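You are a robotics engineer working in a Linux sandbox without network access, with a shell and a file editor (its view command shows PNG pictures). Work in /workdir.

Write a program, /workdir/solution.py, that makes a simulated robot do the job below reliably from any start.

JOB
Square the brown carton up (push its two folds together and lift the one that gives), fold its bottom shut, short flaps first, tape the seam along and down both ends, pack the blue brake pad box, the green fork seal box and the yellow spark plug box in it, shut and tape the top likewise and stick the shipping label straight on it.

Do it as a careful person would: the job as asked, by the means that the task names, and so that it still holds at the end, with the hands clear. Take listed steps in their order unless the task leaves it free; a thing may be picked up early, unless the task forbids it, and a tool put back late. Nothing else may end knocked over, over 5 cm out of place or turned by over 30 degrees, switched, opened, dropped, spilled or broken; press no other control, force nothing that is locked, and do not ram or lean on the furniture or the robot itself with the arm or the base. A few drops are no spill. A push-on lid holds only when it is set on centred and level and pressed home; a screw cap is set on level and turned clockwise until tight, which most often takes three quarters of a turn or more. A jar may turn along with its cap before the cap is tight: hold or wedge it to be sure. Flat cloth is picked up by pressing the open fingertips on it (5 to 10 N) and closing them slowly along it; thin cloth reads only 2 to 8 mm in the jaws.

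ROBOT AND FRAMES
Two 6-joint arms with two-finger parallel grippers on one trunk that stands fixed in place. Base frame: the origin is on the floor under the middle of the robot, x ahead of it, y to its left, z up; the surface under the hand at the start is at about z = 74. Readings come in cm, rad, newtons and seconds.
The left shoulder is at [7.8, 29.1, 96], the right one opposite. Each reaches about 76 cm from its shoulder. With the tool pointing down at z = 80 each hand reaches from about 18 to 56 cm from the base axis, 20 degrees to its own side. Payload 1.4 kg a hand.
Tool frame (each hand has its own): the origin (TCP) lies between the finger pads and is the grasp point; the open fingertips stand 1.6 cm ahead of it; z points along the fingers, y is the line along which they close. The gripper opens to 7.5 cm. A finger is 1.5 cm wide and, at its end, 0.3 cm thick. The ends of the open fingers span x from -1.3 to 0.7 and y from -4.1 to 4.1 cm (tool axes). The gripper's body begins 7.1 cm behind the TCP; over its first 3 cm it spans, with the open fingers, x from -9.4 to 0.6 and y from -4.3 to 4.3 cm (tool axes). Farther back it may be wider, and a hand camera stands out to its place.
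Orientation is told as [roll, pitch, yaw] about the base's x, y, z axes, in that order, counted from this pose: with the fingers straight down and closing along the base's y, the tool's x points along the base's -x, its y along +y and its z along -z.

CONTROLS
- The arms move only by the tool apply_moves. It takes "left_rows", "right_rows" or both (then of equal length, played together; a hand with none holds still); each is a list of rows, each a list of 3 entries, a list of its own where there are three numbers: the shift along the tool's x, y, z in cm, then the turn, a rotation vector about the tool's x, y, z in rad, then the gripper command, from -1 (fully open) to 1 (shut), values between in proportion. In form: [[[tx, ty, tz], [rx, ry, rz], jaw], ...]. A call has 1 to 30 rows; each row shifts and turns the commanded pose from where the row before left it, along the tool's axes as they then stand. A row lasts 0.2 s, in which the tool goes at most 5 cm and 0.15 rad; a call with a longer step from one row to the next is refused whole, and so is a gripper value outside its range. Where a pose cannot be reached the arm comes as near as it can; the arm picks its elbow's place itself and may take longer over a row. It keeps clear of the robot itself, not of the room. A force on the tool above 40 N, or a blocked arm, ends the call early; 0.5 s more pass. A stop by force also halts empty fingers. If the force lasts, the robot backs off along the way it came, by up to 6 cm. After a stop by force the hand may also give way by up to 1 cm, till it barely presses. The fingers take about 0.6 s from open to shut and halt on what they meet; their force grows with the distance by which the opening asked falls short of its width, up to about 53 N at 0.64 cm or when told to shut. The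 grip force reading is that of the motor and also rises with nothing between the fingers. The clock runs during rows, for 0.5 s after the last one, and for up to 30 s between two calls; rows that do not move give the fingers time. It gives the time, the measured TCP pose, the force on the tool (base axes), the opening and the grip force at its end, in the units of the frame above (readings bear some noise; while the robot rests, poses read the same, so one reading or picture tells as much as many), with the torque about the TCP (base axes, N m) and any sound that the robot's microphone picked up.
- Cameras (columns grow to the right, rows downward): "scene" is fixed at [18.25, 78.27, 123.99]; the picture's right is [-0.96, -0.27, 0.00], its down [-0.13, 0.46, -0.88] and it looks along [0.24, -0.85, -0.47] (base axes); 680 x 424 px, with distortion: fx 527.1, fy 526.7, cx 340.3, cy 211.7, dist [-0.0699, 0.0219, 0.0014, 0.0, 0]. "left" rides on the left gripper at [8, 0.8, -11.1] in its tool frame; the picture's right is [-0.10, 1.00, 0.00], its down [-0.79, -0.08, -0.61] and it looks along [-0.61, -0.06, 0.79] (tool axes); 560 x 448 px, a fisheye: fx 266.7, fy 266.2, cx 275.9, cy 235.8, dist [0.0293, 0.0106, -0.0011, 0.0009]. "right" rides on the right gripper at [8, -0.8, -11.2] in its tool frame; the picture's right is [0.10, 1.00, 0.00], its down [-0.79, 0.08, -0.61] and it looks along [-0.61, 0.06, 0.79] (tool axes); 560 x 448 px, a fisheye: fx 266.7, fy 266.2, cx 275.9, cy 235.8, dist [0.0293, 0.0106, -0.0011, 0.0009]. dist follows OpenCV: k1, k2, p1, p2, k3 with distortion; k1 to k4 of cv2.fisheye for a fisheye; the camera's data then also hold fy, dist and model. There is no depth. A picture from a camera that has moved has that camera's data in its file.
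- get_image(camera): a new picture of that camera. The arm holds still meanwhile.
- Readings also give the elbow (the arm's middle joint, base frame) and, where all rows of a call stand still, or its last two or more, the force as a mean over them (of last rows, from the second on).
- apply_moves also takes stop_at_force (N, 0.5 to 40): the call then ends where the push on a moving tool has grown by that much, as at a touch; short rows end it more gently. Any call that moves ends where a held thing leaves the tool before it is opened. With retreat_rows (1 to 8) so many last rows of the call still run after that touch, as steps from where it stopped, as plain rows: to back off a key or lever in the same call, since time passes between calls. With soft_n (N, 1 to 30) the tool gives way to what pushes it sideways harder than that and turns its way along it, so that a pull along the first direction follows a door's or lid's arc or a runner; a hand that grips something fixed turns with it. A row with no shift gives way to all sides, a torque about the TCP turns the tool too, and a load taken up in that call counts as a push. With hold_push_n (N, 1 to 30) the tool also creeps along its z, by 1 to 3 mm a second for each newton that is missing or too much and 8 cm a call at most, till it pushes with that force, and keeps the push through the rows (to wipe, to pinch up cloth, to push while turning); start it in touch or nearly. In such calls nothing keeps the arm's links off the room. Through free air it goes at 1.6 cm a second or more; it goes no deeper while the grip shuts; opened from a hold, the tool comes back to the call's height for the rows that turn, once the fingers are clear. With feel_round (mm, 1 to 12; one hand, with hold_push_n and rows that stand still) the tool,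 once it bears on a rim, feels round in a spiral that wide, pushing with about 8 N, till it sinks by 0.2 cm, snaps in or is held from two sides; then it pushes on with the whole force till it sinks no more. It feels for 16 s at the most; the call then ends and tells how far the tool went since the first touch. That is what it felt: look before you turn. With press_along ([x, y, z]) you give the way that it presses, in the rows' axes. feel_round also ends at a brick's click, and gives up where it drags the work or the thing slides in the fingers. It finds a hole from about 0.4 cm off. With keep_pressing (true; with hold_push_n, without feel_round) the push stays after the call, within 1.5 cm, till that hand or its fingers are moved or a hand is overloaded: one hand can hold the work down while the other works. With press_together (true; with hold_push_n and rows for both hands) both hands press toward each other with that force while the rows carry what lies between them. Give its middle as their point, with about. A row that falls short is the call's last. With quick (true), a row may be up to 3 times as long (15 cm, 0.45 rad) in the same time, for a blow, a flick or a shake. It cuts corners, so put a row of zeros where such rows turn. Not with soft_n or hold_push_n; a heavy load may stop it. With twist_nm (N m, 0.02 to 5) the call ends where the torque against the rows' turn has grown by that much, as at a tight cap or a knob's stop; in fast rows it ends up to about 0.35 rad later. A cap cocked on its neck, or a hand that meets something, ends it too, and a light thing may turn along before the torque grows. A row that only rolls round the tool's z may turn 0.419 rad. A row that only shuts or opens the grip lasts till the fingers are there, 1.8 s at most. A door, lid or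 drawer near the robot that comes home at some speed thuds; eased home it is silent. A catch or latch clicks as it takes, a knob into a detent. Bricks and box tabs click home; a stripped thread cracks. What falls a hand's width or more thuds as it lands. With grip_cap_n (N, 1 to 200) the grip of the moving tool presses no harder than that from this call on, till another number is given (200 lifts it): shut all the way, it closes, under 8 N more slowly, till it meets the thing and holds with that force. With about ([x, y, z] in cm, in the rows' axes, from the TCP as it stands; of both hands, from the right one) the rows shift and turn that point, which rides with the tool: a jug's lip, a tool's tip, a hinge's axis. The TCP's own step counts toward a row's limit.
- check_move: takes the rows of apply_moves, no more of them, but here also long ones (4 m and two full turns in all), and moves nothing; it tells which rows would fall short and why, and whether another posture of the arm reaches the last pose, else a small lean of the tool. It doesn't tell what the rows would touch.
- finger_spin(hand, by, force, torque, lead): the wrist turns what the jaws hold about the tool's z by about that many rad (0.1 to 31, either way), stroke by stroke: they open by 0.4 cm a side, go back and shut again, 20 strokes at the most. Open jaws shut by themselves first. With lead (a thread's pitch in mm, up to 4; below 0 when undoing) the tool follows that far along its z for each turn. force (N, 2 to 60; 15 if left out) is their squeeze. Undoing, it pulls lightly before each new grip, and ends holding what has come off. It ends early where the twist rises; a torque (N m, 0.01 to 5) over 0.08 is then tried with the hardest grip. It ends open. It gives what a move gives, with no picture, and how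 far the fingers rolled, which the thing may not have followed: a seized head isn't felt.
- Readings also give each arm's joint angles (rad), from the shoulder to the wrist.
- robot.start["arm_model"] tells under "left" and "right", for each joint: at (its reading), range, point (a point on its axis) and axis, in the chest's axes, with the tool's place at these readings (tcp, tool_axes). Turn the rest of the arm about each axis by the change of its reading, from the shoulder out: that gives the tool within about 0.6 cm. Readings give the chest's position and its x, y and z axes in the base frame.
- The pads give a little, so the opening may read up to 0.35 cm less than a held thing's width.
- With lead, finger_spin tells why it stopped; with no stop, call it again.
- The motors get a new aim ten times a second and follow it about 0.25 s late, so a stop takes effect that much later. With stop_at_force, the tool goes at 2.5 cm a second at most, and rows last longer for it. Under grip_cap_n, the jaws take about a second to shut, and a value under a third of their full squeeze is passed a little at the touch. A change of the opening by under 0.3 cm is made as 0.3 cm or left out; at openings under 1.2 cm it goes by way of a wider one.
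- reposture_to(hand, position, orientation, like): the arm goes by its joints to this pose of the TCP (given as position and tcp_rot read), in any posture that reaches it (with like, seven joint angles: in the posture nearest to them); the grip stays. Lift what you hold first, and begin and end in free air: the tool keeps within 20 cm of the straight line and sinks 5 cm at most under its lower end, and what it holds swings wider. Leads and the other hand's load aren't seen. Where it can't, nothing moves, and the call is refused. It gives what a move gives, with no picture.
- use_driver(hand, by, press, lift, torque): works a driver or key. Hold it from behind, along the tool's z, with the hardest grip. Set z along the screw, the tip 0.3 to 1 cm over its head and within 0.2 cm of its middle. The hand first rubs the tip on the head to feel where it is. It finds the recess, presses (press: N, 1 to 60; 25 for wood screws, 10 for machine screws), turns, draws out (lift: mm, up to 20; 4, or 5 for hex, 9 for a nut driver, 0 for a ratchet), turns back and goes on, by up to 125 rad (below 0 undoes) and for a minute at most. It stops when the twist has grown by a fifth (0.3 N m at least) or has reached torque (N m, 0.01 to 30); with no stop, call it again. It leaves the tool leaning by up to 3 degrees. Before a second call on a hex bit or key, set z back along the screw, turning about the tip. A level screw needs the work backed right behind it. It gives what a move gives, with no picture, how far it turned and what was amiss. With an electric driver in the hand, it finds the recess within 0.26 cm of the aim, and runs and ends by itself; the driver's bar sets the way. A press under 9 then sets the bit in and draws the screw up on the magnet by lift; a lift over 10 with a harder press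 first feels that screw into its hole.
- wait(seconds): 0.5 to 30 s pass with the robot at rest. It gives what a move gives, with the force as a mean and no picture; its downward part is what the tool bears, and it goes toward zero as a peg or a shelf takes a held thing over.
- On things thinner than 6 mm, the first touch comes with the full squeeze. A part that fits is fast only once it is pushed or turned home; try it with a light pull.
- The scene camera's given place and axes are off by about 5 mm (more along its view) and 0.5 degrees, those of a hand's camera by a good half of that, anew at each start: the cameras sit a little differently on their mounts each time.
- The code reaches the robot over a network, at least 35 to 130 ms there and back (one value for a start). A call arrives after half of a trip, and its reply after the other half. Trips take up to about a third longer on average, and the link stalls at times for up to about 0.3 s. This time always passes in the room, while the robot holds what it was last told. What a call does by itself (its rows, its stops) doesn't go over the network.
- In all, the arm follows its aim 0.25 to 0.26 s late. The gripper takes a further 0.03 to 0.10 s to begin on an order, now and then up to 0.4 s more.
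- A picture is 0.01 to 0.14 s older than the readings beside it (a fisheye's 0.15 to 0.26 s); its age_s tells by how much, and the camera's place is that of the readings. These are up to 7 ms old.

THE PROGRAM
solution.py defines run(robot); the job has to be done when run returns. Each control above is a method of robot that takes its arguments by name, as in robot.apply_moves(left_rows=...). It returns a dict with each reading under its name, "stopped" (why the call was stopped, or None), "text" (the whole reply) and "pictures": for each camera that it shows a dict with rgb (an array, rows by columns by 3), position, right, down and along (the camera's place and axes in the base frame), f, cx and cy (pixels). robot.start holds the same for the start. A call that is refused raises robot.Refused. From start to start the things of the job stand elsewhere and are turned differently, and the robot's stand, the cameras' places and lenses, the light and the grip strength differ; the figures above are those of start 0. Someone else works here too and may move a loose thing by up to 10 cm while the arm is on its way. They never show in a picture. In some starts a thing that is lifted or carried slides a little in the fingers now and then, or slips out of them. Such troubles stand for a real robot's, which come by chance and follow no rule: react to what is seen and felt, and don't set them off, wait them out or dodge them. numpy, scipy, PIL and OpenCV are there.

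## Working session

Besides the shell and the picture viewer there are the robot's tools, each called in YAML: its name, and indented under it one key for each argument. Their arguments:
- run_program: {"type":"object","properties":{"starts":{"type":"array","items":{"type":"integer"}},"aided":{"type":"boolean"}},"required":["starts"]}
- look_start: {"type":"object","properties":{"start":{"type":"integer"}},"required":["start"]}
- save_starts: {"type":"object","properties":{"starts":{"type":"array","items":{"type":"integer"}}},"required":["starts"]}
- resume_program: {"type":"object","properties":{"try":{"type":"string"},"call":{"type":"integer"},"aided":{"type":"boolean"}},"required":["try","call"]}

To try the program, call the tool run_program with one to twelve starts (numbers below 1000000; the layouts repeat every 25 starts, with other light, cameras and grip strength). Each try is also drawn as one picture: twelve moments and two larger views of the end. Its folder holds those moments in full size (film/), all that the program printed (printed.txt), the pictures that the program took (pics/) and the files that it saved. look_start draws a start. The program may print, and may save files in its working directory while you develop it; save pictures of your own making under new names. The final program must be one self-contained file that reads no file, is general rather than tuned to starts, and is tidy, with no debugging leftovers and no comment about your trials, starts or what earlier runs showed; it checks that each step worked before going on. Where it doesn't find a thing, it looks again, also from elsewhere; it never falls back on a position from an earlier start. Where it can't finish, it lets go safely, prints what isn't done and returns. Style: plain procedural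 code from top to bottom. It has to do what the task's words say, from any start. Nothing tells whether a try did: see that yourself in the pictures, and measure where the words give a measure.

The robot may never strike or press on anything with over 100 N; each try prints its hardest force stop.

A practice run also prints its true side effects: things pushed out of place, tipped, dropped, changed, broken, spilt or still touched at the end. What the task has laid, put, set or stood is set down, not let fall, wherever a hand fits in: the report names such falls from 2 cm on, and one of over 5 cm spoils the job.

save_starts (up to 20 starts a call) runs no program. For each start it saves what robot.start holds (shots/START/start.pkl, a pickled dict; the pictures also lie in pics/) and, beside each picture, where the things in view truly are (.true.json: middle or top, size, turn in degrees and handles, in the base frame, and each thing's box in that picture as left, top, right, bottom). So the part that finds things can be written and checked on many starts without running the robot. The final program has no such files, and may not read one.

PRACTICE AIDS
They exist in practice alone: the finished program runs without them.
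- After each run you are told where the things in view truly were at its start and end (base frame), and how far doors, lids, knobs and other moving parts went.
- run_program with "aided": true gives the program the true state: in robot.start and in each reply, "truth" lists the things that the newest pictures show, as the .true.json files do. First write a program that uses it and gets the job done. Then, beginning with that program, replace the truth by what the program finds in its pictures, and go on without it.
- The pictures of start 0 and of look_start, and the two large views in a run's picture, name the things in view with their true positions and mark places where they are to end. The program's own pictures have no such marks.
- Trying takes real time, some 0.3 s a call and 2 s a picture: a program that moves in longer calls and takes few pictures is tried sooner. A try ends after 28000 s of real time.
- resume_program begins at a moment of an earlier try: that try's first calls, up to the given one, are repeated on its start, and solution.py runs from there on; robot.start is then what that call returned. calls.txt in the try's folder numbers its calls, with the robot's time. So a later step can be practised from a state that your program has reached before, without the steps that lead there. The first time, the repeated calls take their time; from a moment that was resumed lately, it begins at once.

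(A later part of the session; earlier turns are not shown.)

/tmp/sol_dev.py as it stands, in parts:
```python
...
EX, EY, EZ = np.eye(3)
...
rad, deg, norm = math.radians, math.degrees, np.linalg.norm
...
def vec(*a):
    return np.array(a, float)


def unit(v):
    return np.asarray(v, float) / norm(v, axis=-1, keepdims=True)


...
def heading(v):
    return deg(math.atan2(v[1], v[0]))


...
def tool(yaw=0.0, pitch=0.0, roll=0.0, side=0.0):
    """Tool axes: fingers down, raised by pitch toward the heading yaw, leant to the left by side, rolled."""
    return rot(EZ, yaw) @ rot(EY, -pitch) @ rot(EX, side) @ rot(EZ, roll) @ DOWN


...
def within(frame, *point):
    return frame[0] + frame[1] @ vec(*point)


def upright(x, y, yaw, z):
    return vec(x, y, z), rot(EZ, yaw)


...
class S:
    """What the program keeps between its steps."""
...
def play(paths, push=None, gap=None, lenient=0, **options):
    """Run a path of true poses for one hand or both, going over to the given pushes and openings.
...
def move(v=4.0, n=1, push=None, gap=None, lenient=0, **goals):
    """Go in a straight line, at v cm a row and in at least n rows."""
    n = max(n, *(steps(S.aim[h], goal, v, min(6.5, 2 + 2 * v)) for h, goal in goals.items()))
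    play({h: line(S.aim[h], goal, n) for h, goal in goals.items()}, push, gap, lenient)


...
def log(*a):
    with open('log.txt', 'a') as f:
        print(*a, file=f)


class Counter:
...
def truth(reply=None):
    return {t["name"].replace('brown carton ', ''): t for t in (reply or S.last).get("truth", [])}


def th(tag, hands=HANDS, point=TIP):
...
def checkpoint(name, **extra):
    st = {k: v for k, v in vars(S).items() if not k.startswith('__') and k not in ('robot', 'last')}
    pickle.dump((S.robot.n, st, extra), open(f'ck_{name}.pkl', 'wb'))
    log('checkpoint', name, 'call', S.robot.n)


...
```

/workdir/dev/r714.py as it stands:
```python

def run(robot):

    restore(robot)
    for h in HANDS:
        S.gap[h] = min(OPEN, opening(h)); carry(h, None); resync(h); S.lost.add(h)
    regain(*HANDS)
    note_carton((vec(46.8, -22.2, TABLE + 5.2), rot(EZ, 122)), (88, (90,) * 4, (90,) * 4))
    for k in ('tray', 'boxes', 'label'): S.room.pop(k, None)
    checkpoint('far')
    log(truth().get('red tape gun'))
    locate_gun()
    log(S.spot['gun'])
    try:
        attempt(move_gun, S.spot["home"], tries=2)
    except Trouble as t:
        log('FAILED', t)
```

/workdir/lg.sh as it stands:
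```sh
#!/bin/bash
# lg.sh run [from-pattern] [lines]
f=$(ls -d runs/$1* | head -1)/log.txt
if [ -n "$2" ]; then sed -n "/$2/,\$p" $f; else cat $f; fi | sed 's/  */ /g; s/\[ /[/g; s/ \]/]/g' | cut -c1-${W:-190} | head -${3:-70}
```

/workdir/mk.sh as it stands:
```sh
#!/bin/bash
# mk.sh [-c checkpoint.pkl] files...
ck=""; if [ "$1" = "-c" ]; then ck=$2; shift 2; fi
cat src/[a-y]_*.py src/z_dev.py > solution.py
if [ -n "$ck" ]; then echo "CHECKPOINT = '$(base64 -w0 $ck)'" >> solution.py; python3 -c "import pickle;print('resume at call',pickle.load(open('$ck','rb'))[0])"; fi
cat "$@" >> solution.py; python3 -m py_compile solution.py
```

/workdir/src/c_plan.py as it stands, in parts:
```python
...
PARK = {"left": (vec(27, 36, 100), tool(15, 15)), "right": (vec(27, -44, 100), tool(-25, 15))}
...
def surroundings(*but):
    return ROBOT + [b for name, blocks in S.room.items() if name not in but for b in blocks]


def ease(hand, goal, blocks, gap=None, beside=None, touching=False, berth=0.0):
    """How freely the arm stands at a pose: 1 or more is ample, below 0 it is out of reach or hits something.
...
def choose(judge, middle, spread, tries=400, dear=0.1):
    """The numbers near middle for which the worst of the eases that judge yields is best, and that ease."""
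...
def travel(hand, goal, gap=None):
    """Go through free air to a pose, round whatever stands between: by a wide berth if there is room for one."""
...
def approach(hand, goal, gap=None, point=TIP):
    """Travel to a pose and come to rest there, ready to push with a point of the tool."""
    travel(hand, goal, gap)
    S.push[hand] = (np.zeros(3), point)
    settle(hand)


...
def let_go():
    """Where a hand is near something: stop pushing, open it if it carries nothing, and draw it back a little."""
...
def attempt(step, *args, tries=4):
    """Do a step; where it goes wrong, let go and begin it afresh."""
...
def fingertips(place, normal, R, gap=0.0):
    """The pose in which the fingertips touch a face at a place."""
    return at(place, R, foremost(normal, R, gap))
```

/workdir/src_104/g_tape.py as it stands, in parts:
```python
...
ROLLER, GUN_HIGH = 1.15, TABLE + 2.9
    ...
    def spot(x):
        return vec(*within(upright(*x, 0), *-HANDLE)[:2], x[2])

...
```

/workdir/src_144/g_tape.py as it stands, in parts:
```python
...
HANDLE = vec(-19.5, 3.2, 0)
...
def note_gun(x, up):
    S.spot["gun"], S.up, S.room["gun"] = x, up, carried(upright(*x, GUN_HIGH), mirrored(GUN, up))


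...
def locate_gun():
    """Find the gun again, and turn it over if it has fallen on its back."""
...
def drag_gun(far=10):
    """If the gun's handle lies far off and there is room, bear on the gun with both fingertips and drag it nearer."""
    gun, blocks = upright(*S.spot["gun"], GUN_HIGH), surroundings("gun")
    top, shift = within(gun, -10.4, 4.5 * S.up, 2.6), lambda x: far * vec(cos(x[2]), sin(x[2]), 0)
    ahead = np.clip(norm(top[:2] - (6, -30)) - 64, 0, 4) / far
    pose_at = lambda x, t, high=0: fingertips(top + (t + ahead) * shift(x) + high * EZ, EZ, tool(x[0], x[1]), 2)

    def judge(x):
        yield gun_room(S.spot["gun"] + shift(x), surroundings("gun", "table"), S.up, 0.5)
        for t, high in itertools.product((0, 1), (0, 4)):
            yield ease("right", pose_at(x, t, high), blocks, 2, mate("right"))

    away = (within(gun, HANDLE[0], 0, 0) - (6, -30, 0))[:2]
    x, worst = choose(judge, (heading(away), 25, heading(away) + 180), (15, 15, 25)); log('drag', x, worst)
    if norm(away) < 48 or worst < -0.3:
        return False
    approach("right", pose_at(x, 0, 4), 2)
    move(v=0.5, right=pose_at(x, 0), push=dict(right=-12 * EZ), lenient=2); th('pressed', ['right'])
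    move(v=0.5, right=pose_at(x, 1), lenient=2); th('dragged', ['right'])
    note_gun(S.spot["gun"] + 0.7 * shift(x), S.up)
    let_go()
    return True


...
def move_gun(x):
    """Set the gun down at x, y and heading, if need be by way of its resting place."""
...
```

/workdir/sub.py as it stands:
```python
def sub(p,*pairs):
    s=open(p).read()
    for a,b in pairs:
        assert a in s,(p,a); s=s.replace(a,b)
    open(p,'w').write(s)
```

```bash
cd /workdir; PYTHONPATH=. python3 - <<'EOF'
from sub import sub
sub('src/g_tape.py', ('''    move(v=0.5, right=pose_at(x, 0), push=dict(right=-12 * EZ), lenient=2); th('pressed', ['right'])
    move(v=0.5, right=pose_at(x, 1), lenient=2); th('dragged', ['right'])
''', '''    move(v=0.5, right=pose_at(x, 0), push=dict(right=-2 * EZ)); th('pressed', ['right'])
    play(dict(right=[pose_at(x, t) for t in np.interp(range(28), (4, 20), (0, 1))]),
         dict(right=np.outer(np.interp(range(28), (-1, 4, 21, 26), (2, 10, 10, 0)), -EZ))); th('dragged', ['right'])
'''))
s=open('dev/r714.py').read()
s=s[:s.index('    try:')]+'''    try:
        move_gun(vec(65, -69, 30))
        for far in FAR_PUSH:
            gun = upright(*S.spot["gun"], GUN_HIGH); p = within(gun, -12, 10, 0); d = unit(vec(*(p - (6, -30, 0))[:2], 0))
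            pose_at = lambda x, t, high=0: fingertips(p + t * d + high * EZ, -d, tool(x[0], x[1]), 0.5)
            x, w = choose(lambda x: (ease("right", pose_at(x, t, h), surroundings("gun"), 0.5, touching=True) for t, h in ((-3, 7), (-3, 0), (far, 0))), (heading(d), 50), (15, 15)); log('push', x, w)
            approach("right", pose_at(x, -3, 7), 0.5); move(v=1, right=pose_at(x, -3)); move(v=0.5, right=pose_at(x, far)); move(v=1, right=pose_at(x, far - 3, 7))
            note_gun(S.spot["gun"] + far * d, 1); travel("right", PARK["right"]); locate_gun()
        log('REACH IS', norm((within(upright(*S.spot["gun"], 0), *HANDLE) - (6, -30, 0))[:2]), truth().get('red tape gun')); checkpoint('pushed')
        attempt(move_gun, S.spot["home"], tries=2)
    except Trouble as t:
        log('FAILED', t); let_go()
FAR_PUSH = [10]
'''
open('dev/r714c.py','w').write(s)
EOF
./mk.sh -c runs/146_start714/ck_ready.pkl dev/r714c.py; cat /tmp/p1.txt; python3 pp.py 22 14 0 17; grep "travel cpu" /tmp/dry_22.txt | cut -c12- | tr '\n' ' '
```

```text
resume at call 96
22 ok 591 cpu 128 []
14 ok 591 cpu 129 []
0 ok 587 cpu 120 []
17 ok 588 cpu 139 []
22 gun 14/13 in9 h3|gun 34/33 in10 h11|gun 101/68 in-1 h22|blu 14/13 in7 h5|blu 38/29 in8 h21|gre 29/25 in7 h7|gre 40/22 in7 h22|yel 83/64 in11 h21|yel 36/29 in12 h21|gun 31/30 in10 h4|gun 86/66 in-2 h14|lab 34/33 in8 h15|gun 14/14 in10 h3
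14 gun 14/13 in8 h3|gun 35/34 in9 h11|gun 104/72 in-4 h21|blu 24/23 in9 h7|blu 37/28 in11 h21|gre 80/55 in6 h21|gre 52/34 in7 h22|yel 17/16 in7 h5|yel 35/25 in8 h22|gun 32/31 in10 h4|gun 93/70 in-5 h13|lab 33/31 in5 h15|gun 14/13 in9 h3
0 gun 14/13 in9 h3|gun 34/31 in10 h11|gun 92/58 in4 h21|blu 26/24 in10 h6|blu 39/32 in12 h21|gre 13/12 in6 h5|gre 39/28 in7 h21|yel 17/17 in10 h5|yel 36/31 in12 h21|gun 31/27 in10 h4|gun 78/56 in3 h14|lab 41/40 in13 h15|gun 14/14 in10 h3
17 gun 16/14 in6 h3|gun 42/40 in7 h11|gun 103/76 in-2 h23|blu 17/16 in8 h6|blu 39/28 in10 h21|gre 19/16 in3 h6|gre 35/21 in9 h21|yel 14/12 in8 h5|yel 35/27 in10 h21|gun 38/38 in8 h4|gun 95/74 in-3 h14|lab 21/18 in8 h15|gun 14/14 in8 h3
gun 2.0 gun 4.7 gun 10.3 blue 0.9 blue 3.7 green 2.6 green 6.6 yellow 5.4 yellow 3.7 gun 4.3 gun 8.1 label 0.9 gun 1.8 
```

resume_program:
  try: "145_start714"
  call: 1083
  aided: true

```text
start 714: the program ran to its end; ended at 2244 s after 86 calls; force stops 0; side effects: none; picture: runs/150_start714/film.png
truly, at the start (base frame, cm): brown carton middle [52.3, -20.9, 74.2], turned -93.0 degrees; blue brake pad box middle [51.0, 21.0, 75.8], turned -7.0 degrees; brown carton inside top [47.9, -20.7, 81.8], turned -93.0 degrees; green fork seal box middle [48.8, 6.3, 75.7], turned -8.0 degrees; yellow spark plug box middle [50.4, 13.5, 75.7], turned -6.0 degrees; shipping label middle [65.0, 8.0, 81.5], turned -86.0 degrees; brown carton left bottom flap middle [44.0, -16.9, 74.8], turned to 0.0 degrees (shut 90.0, open 0.0); brown carton front bottom flap middle [43.4, -20.4, 74.2], turned to 0.0 degrees (shut 90.0, open 0.0); brown carton left wall middle [52.5, -17.4, 74.8], turned to 2.0 degrees (shut 90.0, open 0.0); brown carton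 back bottom flap middle [42.6, -35.4, 75.1], turned to 0.0 degrees (shut 90.0, open 0.0); brown carton back wall middle [51.5, -35.9, 75.1], turned to 178.0 degrees (shut 90.0, open 0.0); brown carton left top flap middle [61.0, -17.8, 74.8], turned to 0.0 degrees (shut 90.0, open 0.0); brown carton front top flap middle [61.2, -21.4, 74.2], turned to 0.0 degrees (shut 90.0, open 0.0); brown carton back top flap middle [60.4, -36.3, 75.1], turned to 0.0 degrees (shut 90.0, open 0.0); orange spares tray middle [50.0, 13.6, 74.7], turned -97.0 degrees
truly, at the end (base frame, cm): brown carton middle [53.0, -17.6, 79.2], turned -58.0 degrees; shipping label middle [44.4, -23.1, 84.5], turned -147.0 degrees; red tape gun middle [52.2, -73.6, 76.9], turned 14.0 degrees; orange spares tray middle [50.0, 13.6, 74.7], turned -97.0 degrees
truly, parts that move: brown carton left bottom flap turns from 90 (shut) to 0 (open) degrees: 0 at the start, 0 to 0 on the way, 0 at the end; brown carton front bottom flap turns from 90 (shut) to 0 (open) degrees: 0 at the start, 0 to 90 on the way, 90 at the end; brown carton left wall turns from 90 (shut) to 0 (open) degrees: 2 at the start, 2 to 87.4 on the way, 87.4 at the end; brown carton back bottom flap turns from 90 (shut) to 0 (open) degrees: 0 at the start, 0 to 90 on the way, 90 at the end; brown carton back wall turns from 90 (shut) to 0 (open) degrees: 178 at the start, 92.6 to 178 on the way, 92.6 at the end; brown carton left top flap turns from 90 (shut) to 0 (open) degrees: 0 at the start, 0 to 90 on the way, 90 at the end; brown carton front top flap turns from 90 (shut) to 0 (open) degrees: 0 at the start, 0 to 90.2 on the way, 90.2 at the end; brown carton back top flap turns from 90 (shut) to 0 (open) degrees: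 0 at the start, 0 to 90.3 on the way, 90.3 at the end
```

```bash
cd /workdir; W=400 ./lg.sh 150 "checkpoint" 50 | sed 's/#\([0-9]*\) .*R\[/#\1 R[/' | cut -c1-200; cat /tmp/p1.txt;  python3 pp.py 22 14 0 17 6 12 | tail -2
```

```text
checkpoint far call 98
{'name': 'red tape gun', 'centre': [52.5, -57.8, 78.8], 'size': [30.7, 12.5, 5.8], 'yaw': -20.0, 'tilt': 10, 'foot_top_z': [74.0, 83.6], 'handles': [[43.2, -56.2, 79.6]]}
gun 1 [62.88 -67.38 -20.46] 0.63 0.77 0.96
[62.88 -67.38 -20.46]
gun 1 [62.73 -67.68 -21.] 0.62 0.79 0.96
take 0 [31.18 -0. -30.54] 1.0
gun again [0.25 0.29 0.28] 0.82
gun #115 R[46.5 -58.1 79.2] e[-0. 0.3 -0.4] F[0 0 -7] g2.2 d5.7/9
put #120 R[48.8 -76.2 79.] e[1.1 -0.1 2.3] F[-2 0 7] g2.2 d4.6/4
gun 1 [67.77 -75.82 13.34] 0.74 0.88 0.96
take 0 [37.47 -0.02 -29.15] 1.0
gun again [0.09 0.24 0.12] 0.7636363636363637
gun #135 R[49.3 -77.1 79.] e[0. 0.3 -0.7] F[0 -1 -6] g2.2 d7.6/10
put #138 R[47.5 -76. 77.9] e[-0.2 0. 1.2] F[-2 1 6] g2.2 d3.4/3
gun 1 [66.64 -75.53 13.11] 0.77 0.89 0.96
take 0 [33.58 0.04 -29.99] 1.0
gun again [-0.29 0.17 0.08] 0.6785714285714286
gun #152 R[47.5 -76.9 78.8] e[-0.2 0.2 -0.9] F[0 1 -6] g2.2 d7.5/10
put #156 R[47.7 -75.7 77.3] e[0.1 0.4 0.7] F[-1 -1 6] g2.2 d2.7/2
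gun 1 [67.32 -74.52 13.36] 0.78 0.94 0.96
take 0 [32.02 -0. -30.35] 1.0
gun again [0.01 0.27 -0.23] 0.7272727272727273
gun #171 R[48.6 -75.5 78.7] e[-0.1 0.5 -0.9] F[0 0 -7] g2.2 d7.7/10
put #176 R[47.9 -76. 78.1] e[0.2 0. 1.5] F[-3 1 7] g2.2 d3.8/3
gun 1 [66.64 -74.86 13.93] 0.78 0.86 0.96
FAILED the tape gun does not lie where it is wanted
22 ok 591 cpu 128 []
14 ok 591 cpu 129 []
0 ok 587 cpu 120 []
17 ok 588 cpu 139 []
12 ok 589 cpu 114 []
6 ok 579 cpu 145 ['decide lift the right fold [34.91 -6.5 ] 0.29', 'plan fold a short flap 0.19 -15:[18, 12] 40:[17, 2] 65:[17, 2] 90:[14, 3] 123:[11, 5] 152:[12, 5]']
6 gun 16/15 in5 h3|gun 36/34 in7 h11|gun 98/69 in-5 h20|blu 86/63 in8 h21|blu 37/28 in9 h22|gre 78/49 in6 h21|gre 46/34 in7 h21|yel 9/7 in8 h5|yel 36/28 in9 h21|gun 33/31 in7 h4|gun 89/68 in-5 h14|lab 27/25 in5 h15|gun 15/14 in7 h3
12 gun 14/13 in11 h3|gun 31/29 in11 h11|gun 91/62 in-1 h21|blu 37/25 in8 h11|blu 40/33 in9 h21|gre 14/10 in6 h5|gre 36/26 in7 h20|yel 16/16 in6 h5|yel 38/32 in8 h21|gun 36/24 in11 h14|gun 87/60 in-2 h15|lab 41/39 in8 h15|gun 15/14 in11 h3
```

View /tmp/pp.png

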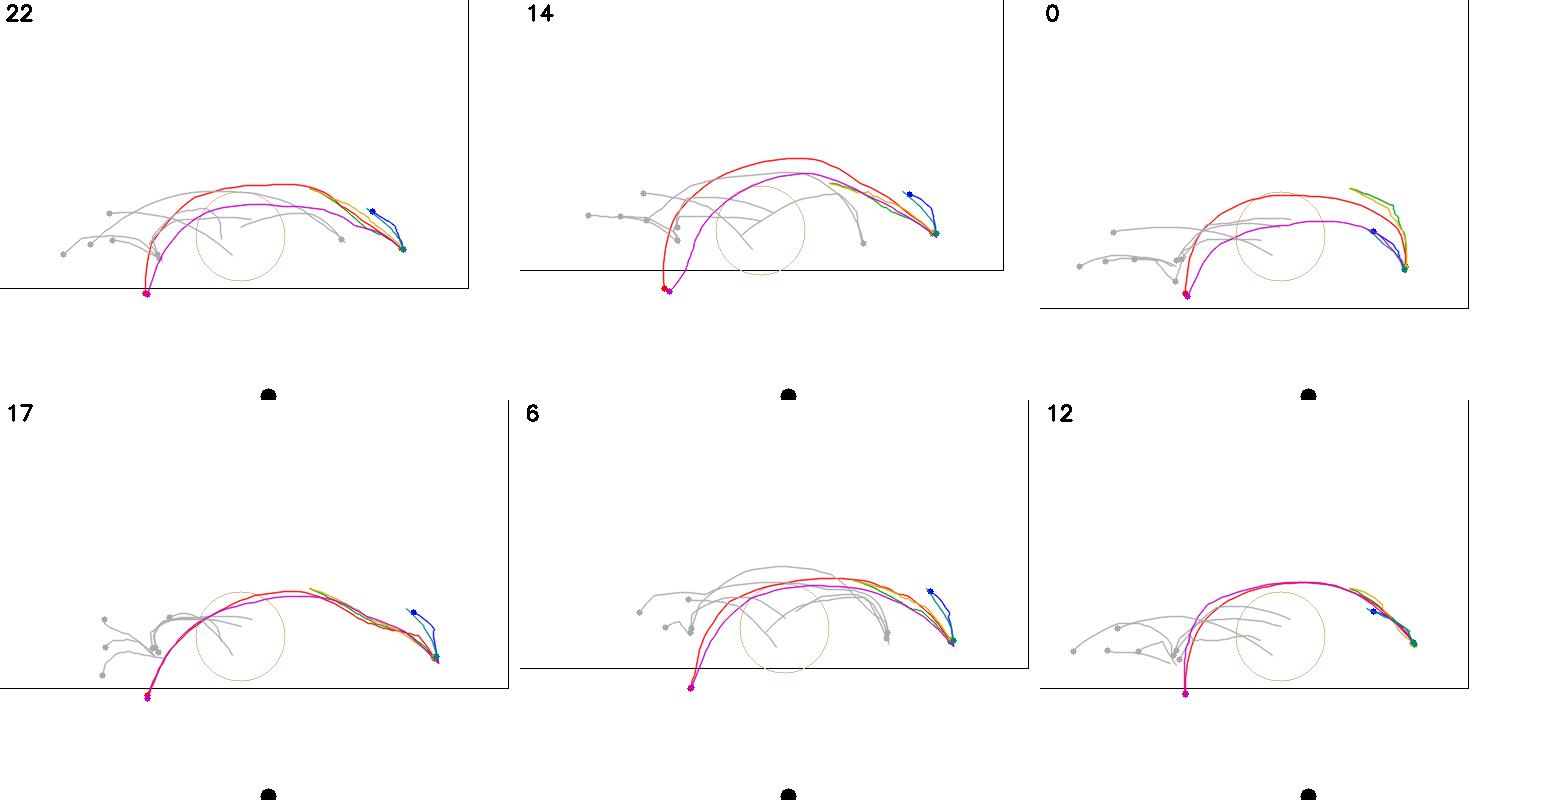

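```bash
cd /workdir; python3 - <<'EOF'
import glob, re, collections
C = collections.Counter(); seen=set()
for f in sorted(glob.glob('runs/*/log.txt')):
    L = open(f).read().split('\n'); run, st = re.search(r'(\d+)_start(\d+)', f).groups()
    if int(run) < 95: continue
    for i, l in enumerate(L):
        if 'TROUBLE' in l and ('left the tool' in l or 'slipped' in l):
            prev = next((p.split('#')[0].split()[0] for p in L[i-1::-1] if re.match(r'\w+ *#\d', p) or p.startswith('roll')), '?')
            C[prev, 'slipped' if 'slipped' in l else 'left'] += 1; seen.add(st)
print(C, len(seen))
EOF
```

```text
Counter({('gun', 'left'): 9, ('a6', 'slipped'): 5, ('put', 'left'): 5, ('box', 'left'): 2, ('?', 'left'): 2, ('a18', 'slipped'): 1, ('a48', 'slipped'): 1, ('tilted', 'left'): 1, ('p3', 'slipped'): 1}) 13
```

```bash
cd /workdir; sed -i 's/        move_gun(vec(65, -69, 30))/        shift_gun(vec(64, -68, 32)); locate_gun()/; s/FAR_PUSH = \[10\]/FAR_PUSH = [9]/; s/within(gun, -12, 10, 0)/within(gun, -14.6, 9, 0)/' dev/r714c.py; ./mk.sh -c runs/146_start714/ck_ready.pkl dev/r714c.py
```

```text
resume at call 96
```

resume_program:
  try: "145_start714"
  call: 1083
  aided: true

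```text
start 714: the program ran to its end; ended at 2105 s after 18 calls; force stops 0; side effects: none; picture: runs/151_start714/film.png
truly, at the start (base frame, cm): brown carton middle [52.3, -20.9, 74.2], turned -93.0 degrees; blue brake pad box middle [51.0, 21.0, 75.8], turned -7.0 degrees; brown carton inside top [47.9, -20.7, 81.8], turned -93.0 degrees; green fork seal box middle [48.8, 6.3, 75.7], turned -8.0 degrees; yellow spark plug box middle [50.4, 13.5, 75.7], turned -6.0 degrees; shipping label middle [65.0, 8.0, 81.5], turned -86.0 degrees; brown carton left bottom flap middle [44.0, -16.9, 74.8], turned to 0.0 degrees (shut 90.0, open 0.0); brown carton front bottom flap middle [43.4, -20.4, 74.2], turned to 0.0 degrees (shut 90.0, open 0.0); brown carton left wall middle [52.5, -17.4, 74.8], turned to 2.0 degrees (shut 90.0, open 0.0); brown carton back bottom flap middle [42.6, -35.4, 75.1], turned to 0.0 degrees (shut 90.0, open 0.0); brown carton back wall middle [51.5, -35.9, 75.1], turned to 178.0 degrees (shut 90.0, open 0.0); brown carton left top flap middle [61.0, -17.8, 74.8], turned to 0.0 degrees (shut 90.0, open 0.0); brown carton front top flap middle [61.2, -21.4, 74.2], turned to 0.0 degrees (shut 90.0, open 0.0); brown carton back top flap middle [60.4, -36.3, 75.1], turned to 0.0 degrees (shut 90.0, open 0.0); orange spares tray middle [50.0, 13.6, 74.7], turned -97.0 degrees
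truly, at the end (base frame, cm): brown carton middle [53.0, -17.6, 79.2], turned -58.0 degrees; shipping label middle [44.4, -23.1, 84.5], turned -147.0 degrees; red tape gun middle [49.3, -68.3, 76.9], turned -32.0 degrees; brown carton right wall middle [52.6, -31.5, 79.2], turned to 87.4 degrees (shut 90.0, open 0.0); brown carton right top flap middle [50.5, -28.3, 83.9], turned to 90.0 degrees (shut 90.0, open 0.0); orange spares tray middle [50.0, 13.6, 74.7], turned -97.0 degrees; brown carton back wall middle [40.4, -26.3, 79.2], turned to 92.6 degrees (shut 90.0, open 0.0); brown carton back top flap middle [43.6, -24.3, 84.3], turned to 90.3 degrees (shut 90.0, open 0.0)
truly, parts that move: brown carton left bottom flap turns from 90 (shut) to 0 (open) degrees: 0 at the start, 0 to 0 on the way, 0 at the end; brown carton front bottom flap turns from 90 (shut) to 0 (open) degrees: 0 at the start, 0 to 90 on the way, 90 at the end; brown carton left wall turns from 90 (shut) to 0 (open) degrees: 2 at the start, 2 to 87.4 on the way, 87.4 at the end; brown carton back bottom flap turns from 90 (shut) to 0 (open) degrees: 0 at the start, 0 to 90 on the way, 90 at the end; brown carton back wall turns from 90 (shut) to 0 (open) degrees: 178 at the start, 92.6 to 178 on the way, 92.6 at the end; brown carton left top flap turns from 90 (shut) to 0 (open) degrees: 0 at the start, 0 to 90 on the way, 90 at the end; brown carton front top flap turns from 90 (shut) to 0 (open) degrees: 0 at the start, 0 to 90.2 on the way, 90.2 at the end; brown carton back top flap turns from 90 (shut) to 0 (open) degrees: 0 at the start, 0 to 90.3 on the way, 90.3 at the end
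```

```bash
cd /workdir; W=400 ./lg.sh 151 "^take" 50 | sed 's/#\([0-9]*\) .*R\[/#\1 R[/' | cut -c1-160
```

```text
take 0 [25.75 0.01 -30.24] 1.0
gun again [-0.07 -0.07 -0.28] 0.8846153846153846
gun #111 R[46.1 -58. 79.] e[-0.1 0.4 -0.5] F[0 0 -7] g2.2 d5.5/9
 !! 112 ['0.0/0', '9.0/41'] stopped in row 10 (right hand): the held thing left the tool; the commanded pose is now the measured one
regain left True 0.0/0
regain right True 0.0/0
FAILED a move was stopped in row 10 (right hand): the held thing left the tool; the commanded pose is now the measured one
```

```bash
cd /workdir; sed -i 's/        shift_gun(vec(64, -68, 32)); locate_gun()/        attempt(lambda: (locate_gun(), shift_gun(vec(64, -68, 32)))); locate_gun()/' dev/r714c.py; ./mk.sh -c runs/146_start714/ck_ready.pkl dev/r714c.py
```

```text
resume at call 96
```

resume_program:
  try: "145_start714"
  call: 1083
  aided: true

```text
start 714: the program ran to its end; ended at 2228 s after 86 calls; force stops 0; side effects: none; picture: runs/152_start714/film.png
truly, at the start (base frame, cm): brown carton middle [52.3, -20.9, 74.2], turned -93.0 degrees; blue brake pad box middle [51.0, 21.0, 75.8], turned -7.0 degrees; brown carton inside top [47.9, -20.7, 81.8], turned -93.0 degrees; green fork seal box middle [48.8, 6.3, 75.7], turned -8.0 degrees; yellow spark plug box middle [50.4, 13.5, 75.7], turned -6.0 degrees; shipping label middle [65.0, 8.0, 81.5], turned -86.0 degrees; brown carton left bottom flap middle [44.0, -16.9, 74.8], turned to 0.0 degrees (shut 90.0, open 0.0); brown carton front bottom flap middle [43.4, -20.4, 74.2], turned to 0.0 degrees (shut 90.0, open 0.0); brown carton left wall middle [52.5, -17.4, 74.8], turned to 2.0 degrees (shut 90.0, open 0.0); brown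 carton back bottom flap middle [42.6, -35.4, 75.1], turned to 0.0 degrees (shut 90.0, open 0.0); brown carton back wall middle [51.5, -35.9, 75.1], turned to 178.0 degrees (shut 90.0, open 0.0); brown carton left top flap middle [61.0, -17.8, 74.8], turned to 0.0 degrees (shut 90.0, open 0.0); brown carton front top flap middle [61.2, -21.4, 74.2], turned to 0.0 degrees (shut 90.0, open 0.0); brown carton back top flap middle [60.4, -36.3, 75.1], turned to 0.0 degrees (shut 90.0, open 0.0); orange spares tray middle [50.0, 13.6, 74.7], turned -97.0 degrees
truly, at the end (base frame, cm): brown carton middle [53.0, -17.6, 79.2], turned -58.0 degrees; shipping label middle [44.4, -23.1, 84.5], turned -147.0 degrees; red tape gun middle [53.5, -57.7, 76.9], turned -14.0 degrees; brown carton right wall middle [52.6, -31.5, 79.2], turned to 87.4 degrees (shut 90.0, open 0.0); brown carton right top flap middle [50.5, -28.3, 83.9], turned to 90.0 degrees (shut 90.0, open 0.0); brown carton back top flap middle [43.6, -24.3, 84.3], turned to 90.3 degrees (shut 90.0, open 0.0); brown carton back wall middle [40.4, -26.3, 79.2], turned to 92.6 degrees (shut 90.0, open 0.0); brown carton right bottom flap middle [50.5, -28.3, 74.5], turned to 89.7 degrees (shut 90.0, open 0.0); brown carton front top flap middle [49.8, -19.7, 84.3], turned to 90.2 degrees (shut 90.0, open 0.0); orange spares tray middle [50.0, 13.6, 74.7], turned -97.0 degrees; brown carton left top flap middle [42.9, -15.7, 83.9], turned to 90.0 degrees (shut 90.0, open 0.0); brown carton front bottom flap middle [49.8, -19.7, 74.2], turned to 90.0 degrees (shut 90.0, open 0.0)
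truly, parts that move: brown carton left bottom flap turns from 90 (shut) to 0 (open) degrees: 0 at the start, 0 to 0 on the way, 0 at the end; brown carton front bottom flap turns from 90 (shut) to 0 (open) degrees: 0 at the start, 0 to 90 on the way, 90 at the end; brown carton left wall turns from 90 (shut) to 0 (open) degrees: 2 at the start, 2 to 87.4 on the way, 87.4 at the end; brown carton back bottom flap turns from 90 (shut) to 0 (open) degrees: 0 at the start, 0 to 90 on the way, 90 at the end; brown carton back wall turns from 90 (shut) to 0 (open) degrees: 178 at the start, 92.6 to 178 on the way, 92.6 at the end; brown carton left top flap turns from 90 (shut) to 0 (open) degrees: 0 at the start, 0 to 90 on the way, 90 at the end; brown carton front top flap turns from 90 (shut) to 0 (open) degrees: 0 at the start, 0 to 90.2 on the way, 90.2 at the end; brown carton back top flap turns from 90 (shut) to 0 (open) degrees: 0 at the start, 0 to 90.3 on the way, 90.3 at the end
```

```bash
cd /workdir; W=400 ./lg.sh 152 "^take" 50 | sed 's/#\([0-9]*\) .*R\[/#\1 R[/' | cut -c1-160
```

```text
take 0 [25.75 0.01 -30.24] 1.0
gun again [0.22 0.24 0.23] 0.9019607843137255
gun #115 R[46.9 -58.2 79.2] e[-0. 0.4 -0.3] F[0 0 -7] g2.2 d5.3/8
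put #119 R[47.4 -75.6 77.8] e[0.7 0.1 1.3] F[-3 1 7] g2.2 d3.3/3
gun 1 [66.32 -72.5 19.56] 0.7 0.87 0.96
push [-41.86 49.71] 1.0
gun 1 [73.09 -74.6 22.2] 0.57 0.76 0.96
REACH IS 68.47963800573405 {'name': 'red tape gun', 'centre': [58.5, -75.7, 76.9], 'size': [30.7, 12.5, 5.8], 'yaw': 22.0, 'tilt': 0, 'foot_top_z': [74.0, 79.8]
checkpoint pushed call 134
== move_gun
gun 1 [73.19 -74.84 21.51] 0.56 0.76 0.96
take 0 [50.15 1.05 -35.9] 0.40978436974116433
gun again [-0.34 0.1 0.39] 0.625
 !! 149 ['0.0/0', '10.0/13'] stopped in row 4 (right hand): the arm was blocked; the commanded pose is now the measured one
regain left True 0.0/0
regain right True 0.1/0
TROUBLE a move was stopped in row 4 (right hand): the arm was blocked; the commanded pose is now the measured one
== move_gun
put #156 R[48.3 -59. 78.1] e[0.4 -0.2 0.9] F[-2 1 3] g2.2 d2.3/3
gun 1 [61.57 -75.32 -41.9] 0.7 0.78 0.96
take 0 [20. 0. 0.] 1.0
gun again [-0.07 0.13 0.14] 0.7419354838709677
gun #172 R[49.6 -60.3 78.3] e[-0. -0.1 -0.1] F[0 1 -5] g2.2 d5.3/8
put #177 R[48.6 -58.2 75.6] e[-0.1 -0. 0.2] F[1 0 3] g2.2 d1.4/1
gun 1 [65.73 -65.88 -14.44] 0.64 0.73 0.96
```

```bash
cd /workdir && ls && wc -l src/*.py && grep -n "def shift_gun" -A75 src/g_tape.py
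```

```text
L.py
__pycache__
col.py
crop.py
cs.py
cv.py
dev
dry.py
dry_more.py
dryall.sh
drysome.sh
fast.py
final.py
final_144.py
go.sh
head.txt
last.sh
lay.py
lay2.py
layouts.pkl
lg.sh
mk.sh
mont.py
off.py
old
ov.py
ov2.py
pics
plot.py
pnp.py
pp.py
runs
seq.py
shots
solution.py
src
src_097
src_098
src_104
src_126
src_128
src_140
src_144
src_old
st.sh
start0
sub.py
t308.py
t_cal.py
t_gun.py
t_white.py
t_white2.py
tl.py
v
ver.py
ver2.py
ver3.py
   131 src/a_geom.py
   327 src/b_arm.py
   261 src/c_plan.py
   282 src/c_see.py
    92 src/d_cal.py
   223 src/d_find.py
   313 src/e_carton.py
   180 src/f_flaps.py
   376 src/g_tape.py
   181 src/h_pack.py
   114 src/i_label.py
    72 src/y_run.py
    95 src/z_dev.py
  2647 total
143:def shift_gun(*goals):
144-    """Carry the gun to the first of these places for which a grip serves; if none serves well, drag it nearer instead."""
145-    blocks, worst = surroundings("gun"), -1
146-    for goal, rolled in itertools.product(goals, (0, 180)):
147-        grip = lambda p: handle_grip(HANDLE[0] - np.clip(p[1], 0, 2), p[0], rolled, p[2])
148-        ways = list(itertools.product((upright(*S.spot["gun"], GUN_HIGH), upright(*goal, GUN_HIGH)), (6, 0)))
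149-        p, worst = choose(lambda p: (ease("right", gripping(gun, grip(p), up), blocks, OPEN) for gun, up in ways), (20, 0, 0), (15, 1, 12)); log('take', rolled, p, worst)
150-        if worst > -0.3:
151-            break
152-    if worst < 0.3 and drag_gun():
153-        return
154-    if worst <= -0.3:
155-        raise Trouble("there is no room to take the tape gun")
156-    take_gun(grip(p))
157-    put_gun(goal)
158-
159-
160-def move_gun(x):
161-    """Set the gun down at x, y and heading, if need be by way of its resting place."""
162-    if not S.thing["right"]:
163-        locate_gun()
164-    for _ in range(4):
165-        if S.thing["right"]:
166-            put_gun(x)
167-        else:
168-            shift_gun(x, S.spot["rest"], *spare_places(95, -70))
169-        locate_gun()
170-        if norm(S.spot["gun"][:2] - x[:2]) < 3 and abs(wrap(S.spot["gun"][2] - x[2])) < 8:
171-            return
172-    raise Trouble("the tape gun does not lie where it is wanted")
173-
174-
175-def gun_room(x, blocks, up=1, spare=0.0):
176-    """How well the gun would lie at x, y and heading: on the bench, and clear of the blocks."""
177-    gun = upright(*x, GUN_HIGH)
178-    inside = corners(*carried(gun, mirrored(GUN[:2], up))).min(0) - S.spot["corner"]
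179-    free = clearance(gun[0] + GUN_POINTS * (1, up, 1) @ gun[1].T, blocks).min()
180-    return min(min(*inside[:2] / 2, free / 4) + spare, free - 1)
181-
182-
183-def handle_at(x):
184-    """The gun's x, y and heading, from those of its handle."""
185-    return vec(*within(upright(*x, 0), *-HANDLE)[:2], x[2])
186-
187-
188-def gun_rest(flat):
189-    """A place for the gun out of the carton's way, where it can be taken in either grip."""
190-    base, blocks = lying(*flat, 2), surroundings("gun", "carton", "table")
191-    busy = [(within(base, 0, -18, 0), base[1], vec(14, 8, 9))] + [(*upright(*S.spot[k], TABLE), vec(17, 13, 9)) for k in ("work", "turning")]
192-
193-    def judge(x):
194-        yield gun_room(handle_at(x), busy + blocks)
195-        for grip, up in itertools.product(((HANDLE, tool(0, 30)), WORK_GRIP), (0, 6)):
196-            yield ease("right", gripping(upright(*handle_at(x), GUN_HIGH), grip, up), blocks, OPEN)
197-
198-    return handle_at(decide("set the gun down", judge, (flat[0] - 11, flat[1] - 50, 30), (5, 5, 15)))
199-
200-
201-def turn_gun_over(length=26.0, swing=60):
202-    """Take the overturned gun loosely by its handle's end and raise that till the gun hangs; grip hard, swing it on, and set it down
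203-    the right way up. Where there is no room for that, shift the gun instead.
204-    The numbers are where the handle comes to lie, the hand's pitch and lean at the start, its pitch at the end, and where the gun hangs."""
205-    middle, yaw = within(upright(*S.spot["gun"], 0), -9, -HANDLE[1], 0), S.spot["gun"][2]
206-    rolled = 180 * (abs(wrap(yaw - heading(middle - (6, -30, 0)))) > 90)
207-    first = lambda x: handle_grip(-length, x[3], rolled, x[4])
208-
209-    def grip(x, angle):
210-        point = vec(x[6] * sin(angle) - length, HANDLE[1], length * sin(min(90, 1.15 * angle)))
211-        return point, tool(0, x[5] - swing * max(0, angle / 45 - 1), 180 - rolled)
212-
213-    def laying(x, angle, up=2.0):
214-        return gripping(upright(*handle_at(x[:3]), GUN_HIGH), grip(x, angle), up)
215-
216-    def raising(x, angle):
217-        start, top = gripping(upright(*S.spot["gun"], GUN_HIGH), first(x)), laying(x, 90)
218-        p, R = between(start, top, 1 - cos(angle))
```

```bash
cd /workdir && sed -n 1,142p src/g_tape.py
```

```text
# ---------------------------------------------------------------- the tape gun

# The gun is carried about in a grip from behind the handle, but taping needs the reverse grip.
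HANDLE = vec(-19.5, 3.2, 0)
WORK_GRIP = (HANDLE, tool(180, -20))
GUN_POINTS = filled([corners(b) for b in GUN], 2.0)
ROLLER = 1.15
END = LONG / 2 + BOARD + ROLLER
BEAR, NONE = 2.4, (0, 0, 0)


def gripping(gun, grip, up=0.0):
    return within(gun, *grip[0]) + up * EZ, gun[1] @ grip[1]


def in_tool(grip, points):
    return (points - grip[0]) @ grip[1]


def handle_grip(along, pitch, rolled, side):
    """A grip on the handle, this far along the gun. To reach far, the hand may lean aside, and then grips a little higher."""
    side = np.sign(side) * np.clip(abs(side) - 6, 0, 30)
    return vec(along, HANDLE[1] * S.up, abs(side) / 28), tool(0, pitch, rolled, side)


def note_gun(x, up):
    S.spot["gun"], S.up, S.room["gun"] = x, up, carried(upright(*x, GUN_HIGH), mirrored(GUN, up))


def seek_gun(x, y):
    """Look for the gun round a place, from elsewhere if need be."""
    S.room.pop("gun", None)
    for turned, reach in ((0, 15), (30, 20), (-20, 24), (10, 30)):
        zone = corners(block((x - reach, x + reach), (y - 0.8 * reach, y + 0.8 * reach), (GUN_HIGH, GUN_HIGH)))
        found = find_gun(watch("right", zone, reach, 12 + reach, turned), around(x, y, reach + 18))
        if found:
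            return note_gun(*found)
    raise Trouble("the tape gun was not found")


def locate_gun():
    """Find the gun again, and turn it over if it has fallen on its back."""
    for _ in range(5):
        seek_gun(*within(upright(*S.spot["gun"], 0), -14, 3 * S.up, 0)[:2])
        if S.up > 0:
            return
        turn_gun_over()
    raise Trouble("the tape gun stays overturned")


def hold_gun(grip):
    S.grip = grip
    carry("right", "gun", in_tool(grip, GUN_POINTS * (1, S.up, 1)), (4.5, in_tool(grip, vec(-13, 4.5 * S.up, 0))))
    S.push["right"] = (S.push["right"][0], in_tool(grip, np.zeros(3)))


def grasp_gun(grip, force=200):
    approach("right", gripping(upright(*S.spot["gun"], GUN_HIGH), grip, 6), OPEN)
    x, share = fit_gun(look("right"), S.spot["gun"], S.up)
    log("gun again", x - S.spot["gun"], share)
    if share < 0.35:
        raise Trouble("the tape gun has moved")
    move(v=1, right=gripping(upright(*x, GUN_HIGH), grip))
    settle("right")
    if not shut("right", force, 1.5, 2.8):
        raise Trouble("the tape gun's handle is not between the fingers")
    S.spot["gun"] = x
    S.spot.setdefault("home", x)
    del S.room["gun"]


def take_gun(grip):
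    grasp_gun(grip)
    hold_gun(grip)
    move(v=1, right=shifted(S.aim["right"], 3 * EZ)); th('gun', ['right'])


def check_grip():
    """See by its red hub how far the gun has slid in the fingers."""
    cam, (p, R) = look("right"), pose("right")
    Q = R @ S.grip[1].T
    build = lambda x: (carried((p - Q @ (S.grip[0] + (x[0], 0, x[1])), Q), GUN_RED[1:]), [cam])
    x, shares = fit(build, (0, 0), np.zeros(2), (1, 1), [hued(cam, RED, 17)], (40, 25, 12, 6, 4, 4), 0.4)
    log("grip", x, shares)
    if shares[0] > 0.3:
        hold_gun((S.grip[0] + (x[0], 0, x[1]), S.grip[1]))
    if opening("right") < 1.5 or shares[0] <= 0.3 or np.any(np.abs(S.grip[0] - HANDLE) > (2.5, 1, 0.9)):
        raise Trouble("the tape gun has slipped in the fingers")


def release_gun(x):
    """Press the gun onto the bench at x, y and heading, and let go of it."""
    gun = upright(*x, GUN_HIGH)
    S.push["right"] = (np.zeros(3), S.load["right"][1])
    move(v=0.5, right=gripping(gun, S.grip), push=dict(right=-(S.load["right"][0] + 0.5) * EZ)); th('put', ['right'])
    carry("right", None)
    S.push["right"] = (np.zeros(3), TIP)
    stay("right", n=5, gap=dict(right=OPEN))
    move(v=2, right=gripping(gun, S.grip, 6))
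    note_gun(x, S.up)


def put_gun(x):
    travel("right", gripping(upright(*x, GUN_HIGH), S.grip, 3))
    settle("right")
    release_gun(x)


def drag_gun(far=10):
    """If the gun's handle lies far off and there is room, bear on the gun with both fingertips and drag it nearer."""
    gun, blocks = upright(*S.spot["gun"], GUN_HIGH), surroundings("gun")
    top, shift = within(gun, -10.4, 4.5 * S.up, 2.6), lambda x: far * vec(cos(x[2]), sin(x[2]), 0)
    ahead = np.clip(norm(top[:2] - (6, -30)) - 64, 0, 4) / far
    pose_at = lambda x, t, high=0: fingertips(top + (t + ahead) * shift(x) + high * EZ, EZ, tool(x[0], x[1]), 2)

    def judge(x):
        yield gun_room(S.spot["gun"] + shift(x), surroundings("gun", "table"), S.up, 0.5)
        for t, high in itertools.product((0, 1), (0, 4)):
            yield ease("right", pose_at(x, t, high), blocks, 2, mate("right"))

    away = (within(gun, HANDLE[0], 0, 0) - (6, -30, 0))[:2]
    x, worst = choose(judge, (heading(away), 25, heading(away) + 180), (15, 15, 25)); log('drag', x, worst)
    if norm(away) < 48 or worst < -0.3:
        return False
    approach("right", pose_at(x, 0, 4), 2)
    move(v=0.5, right=pose_at(x, 0), push=dict(right=-2 * EZ)); th('pressed', ['right'])
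    play(dict(right=[pose_at(x, t) for t in np.interp(range(28), (4, 20), (0, 1))]),
         dict(right=np.outer(np.interp(range(28), (-1, 4, 21, 26), (2, 10, 10, 0)), -EZ))); th('dragged', ['right'])
    note_gun(S.spot["gun"] + 0.7 * shift(x), S.up)
    let_go()
    return True


def spare_places(*headings):
    """Ways for the gun to lie at its resting place with these headings."""
    middle = within(upright(*S.spot["rest"], 0), -12, 4, 0)[:2]
    places = (vec(*within(upright(*middle, a, 0), 12, -4 * S.up, 0)[:2], a) for a in headings)
    return [x for x in places if gun_room(x, surroundings("gun", "table"), S.up) > -0.5]
```

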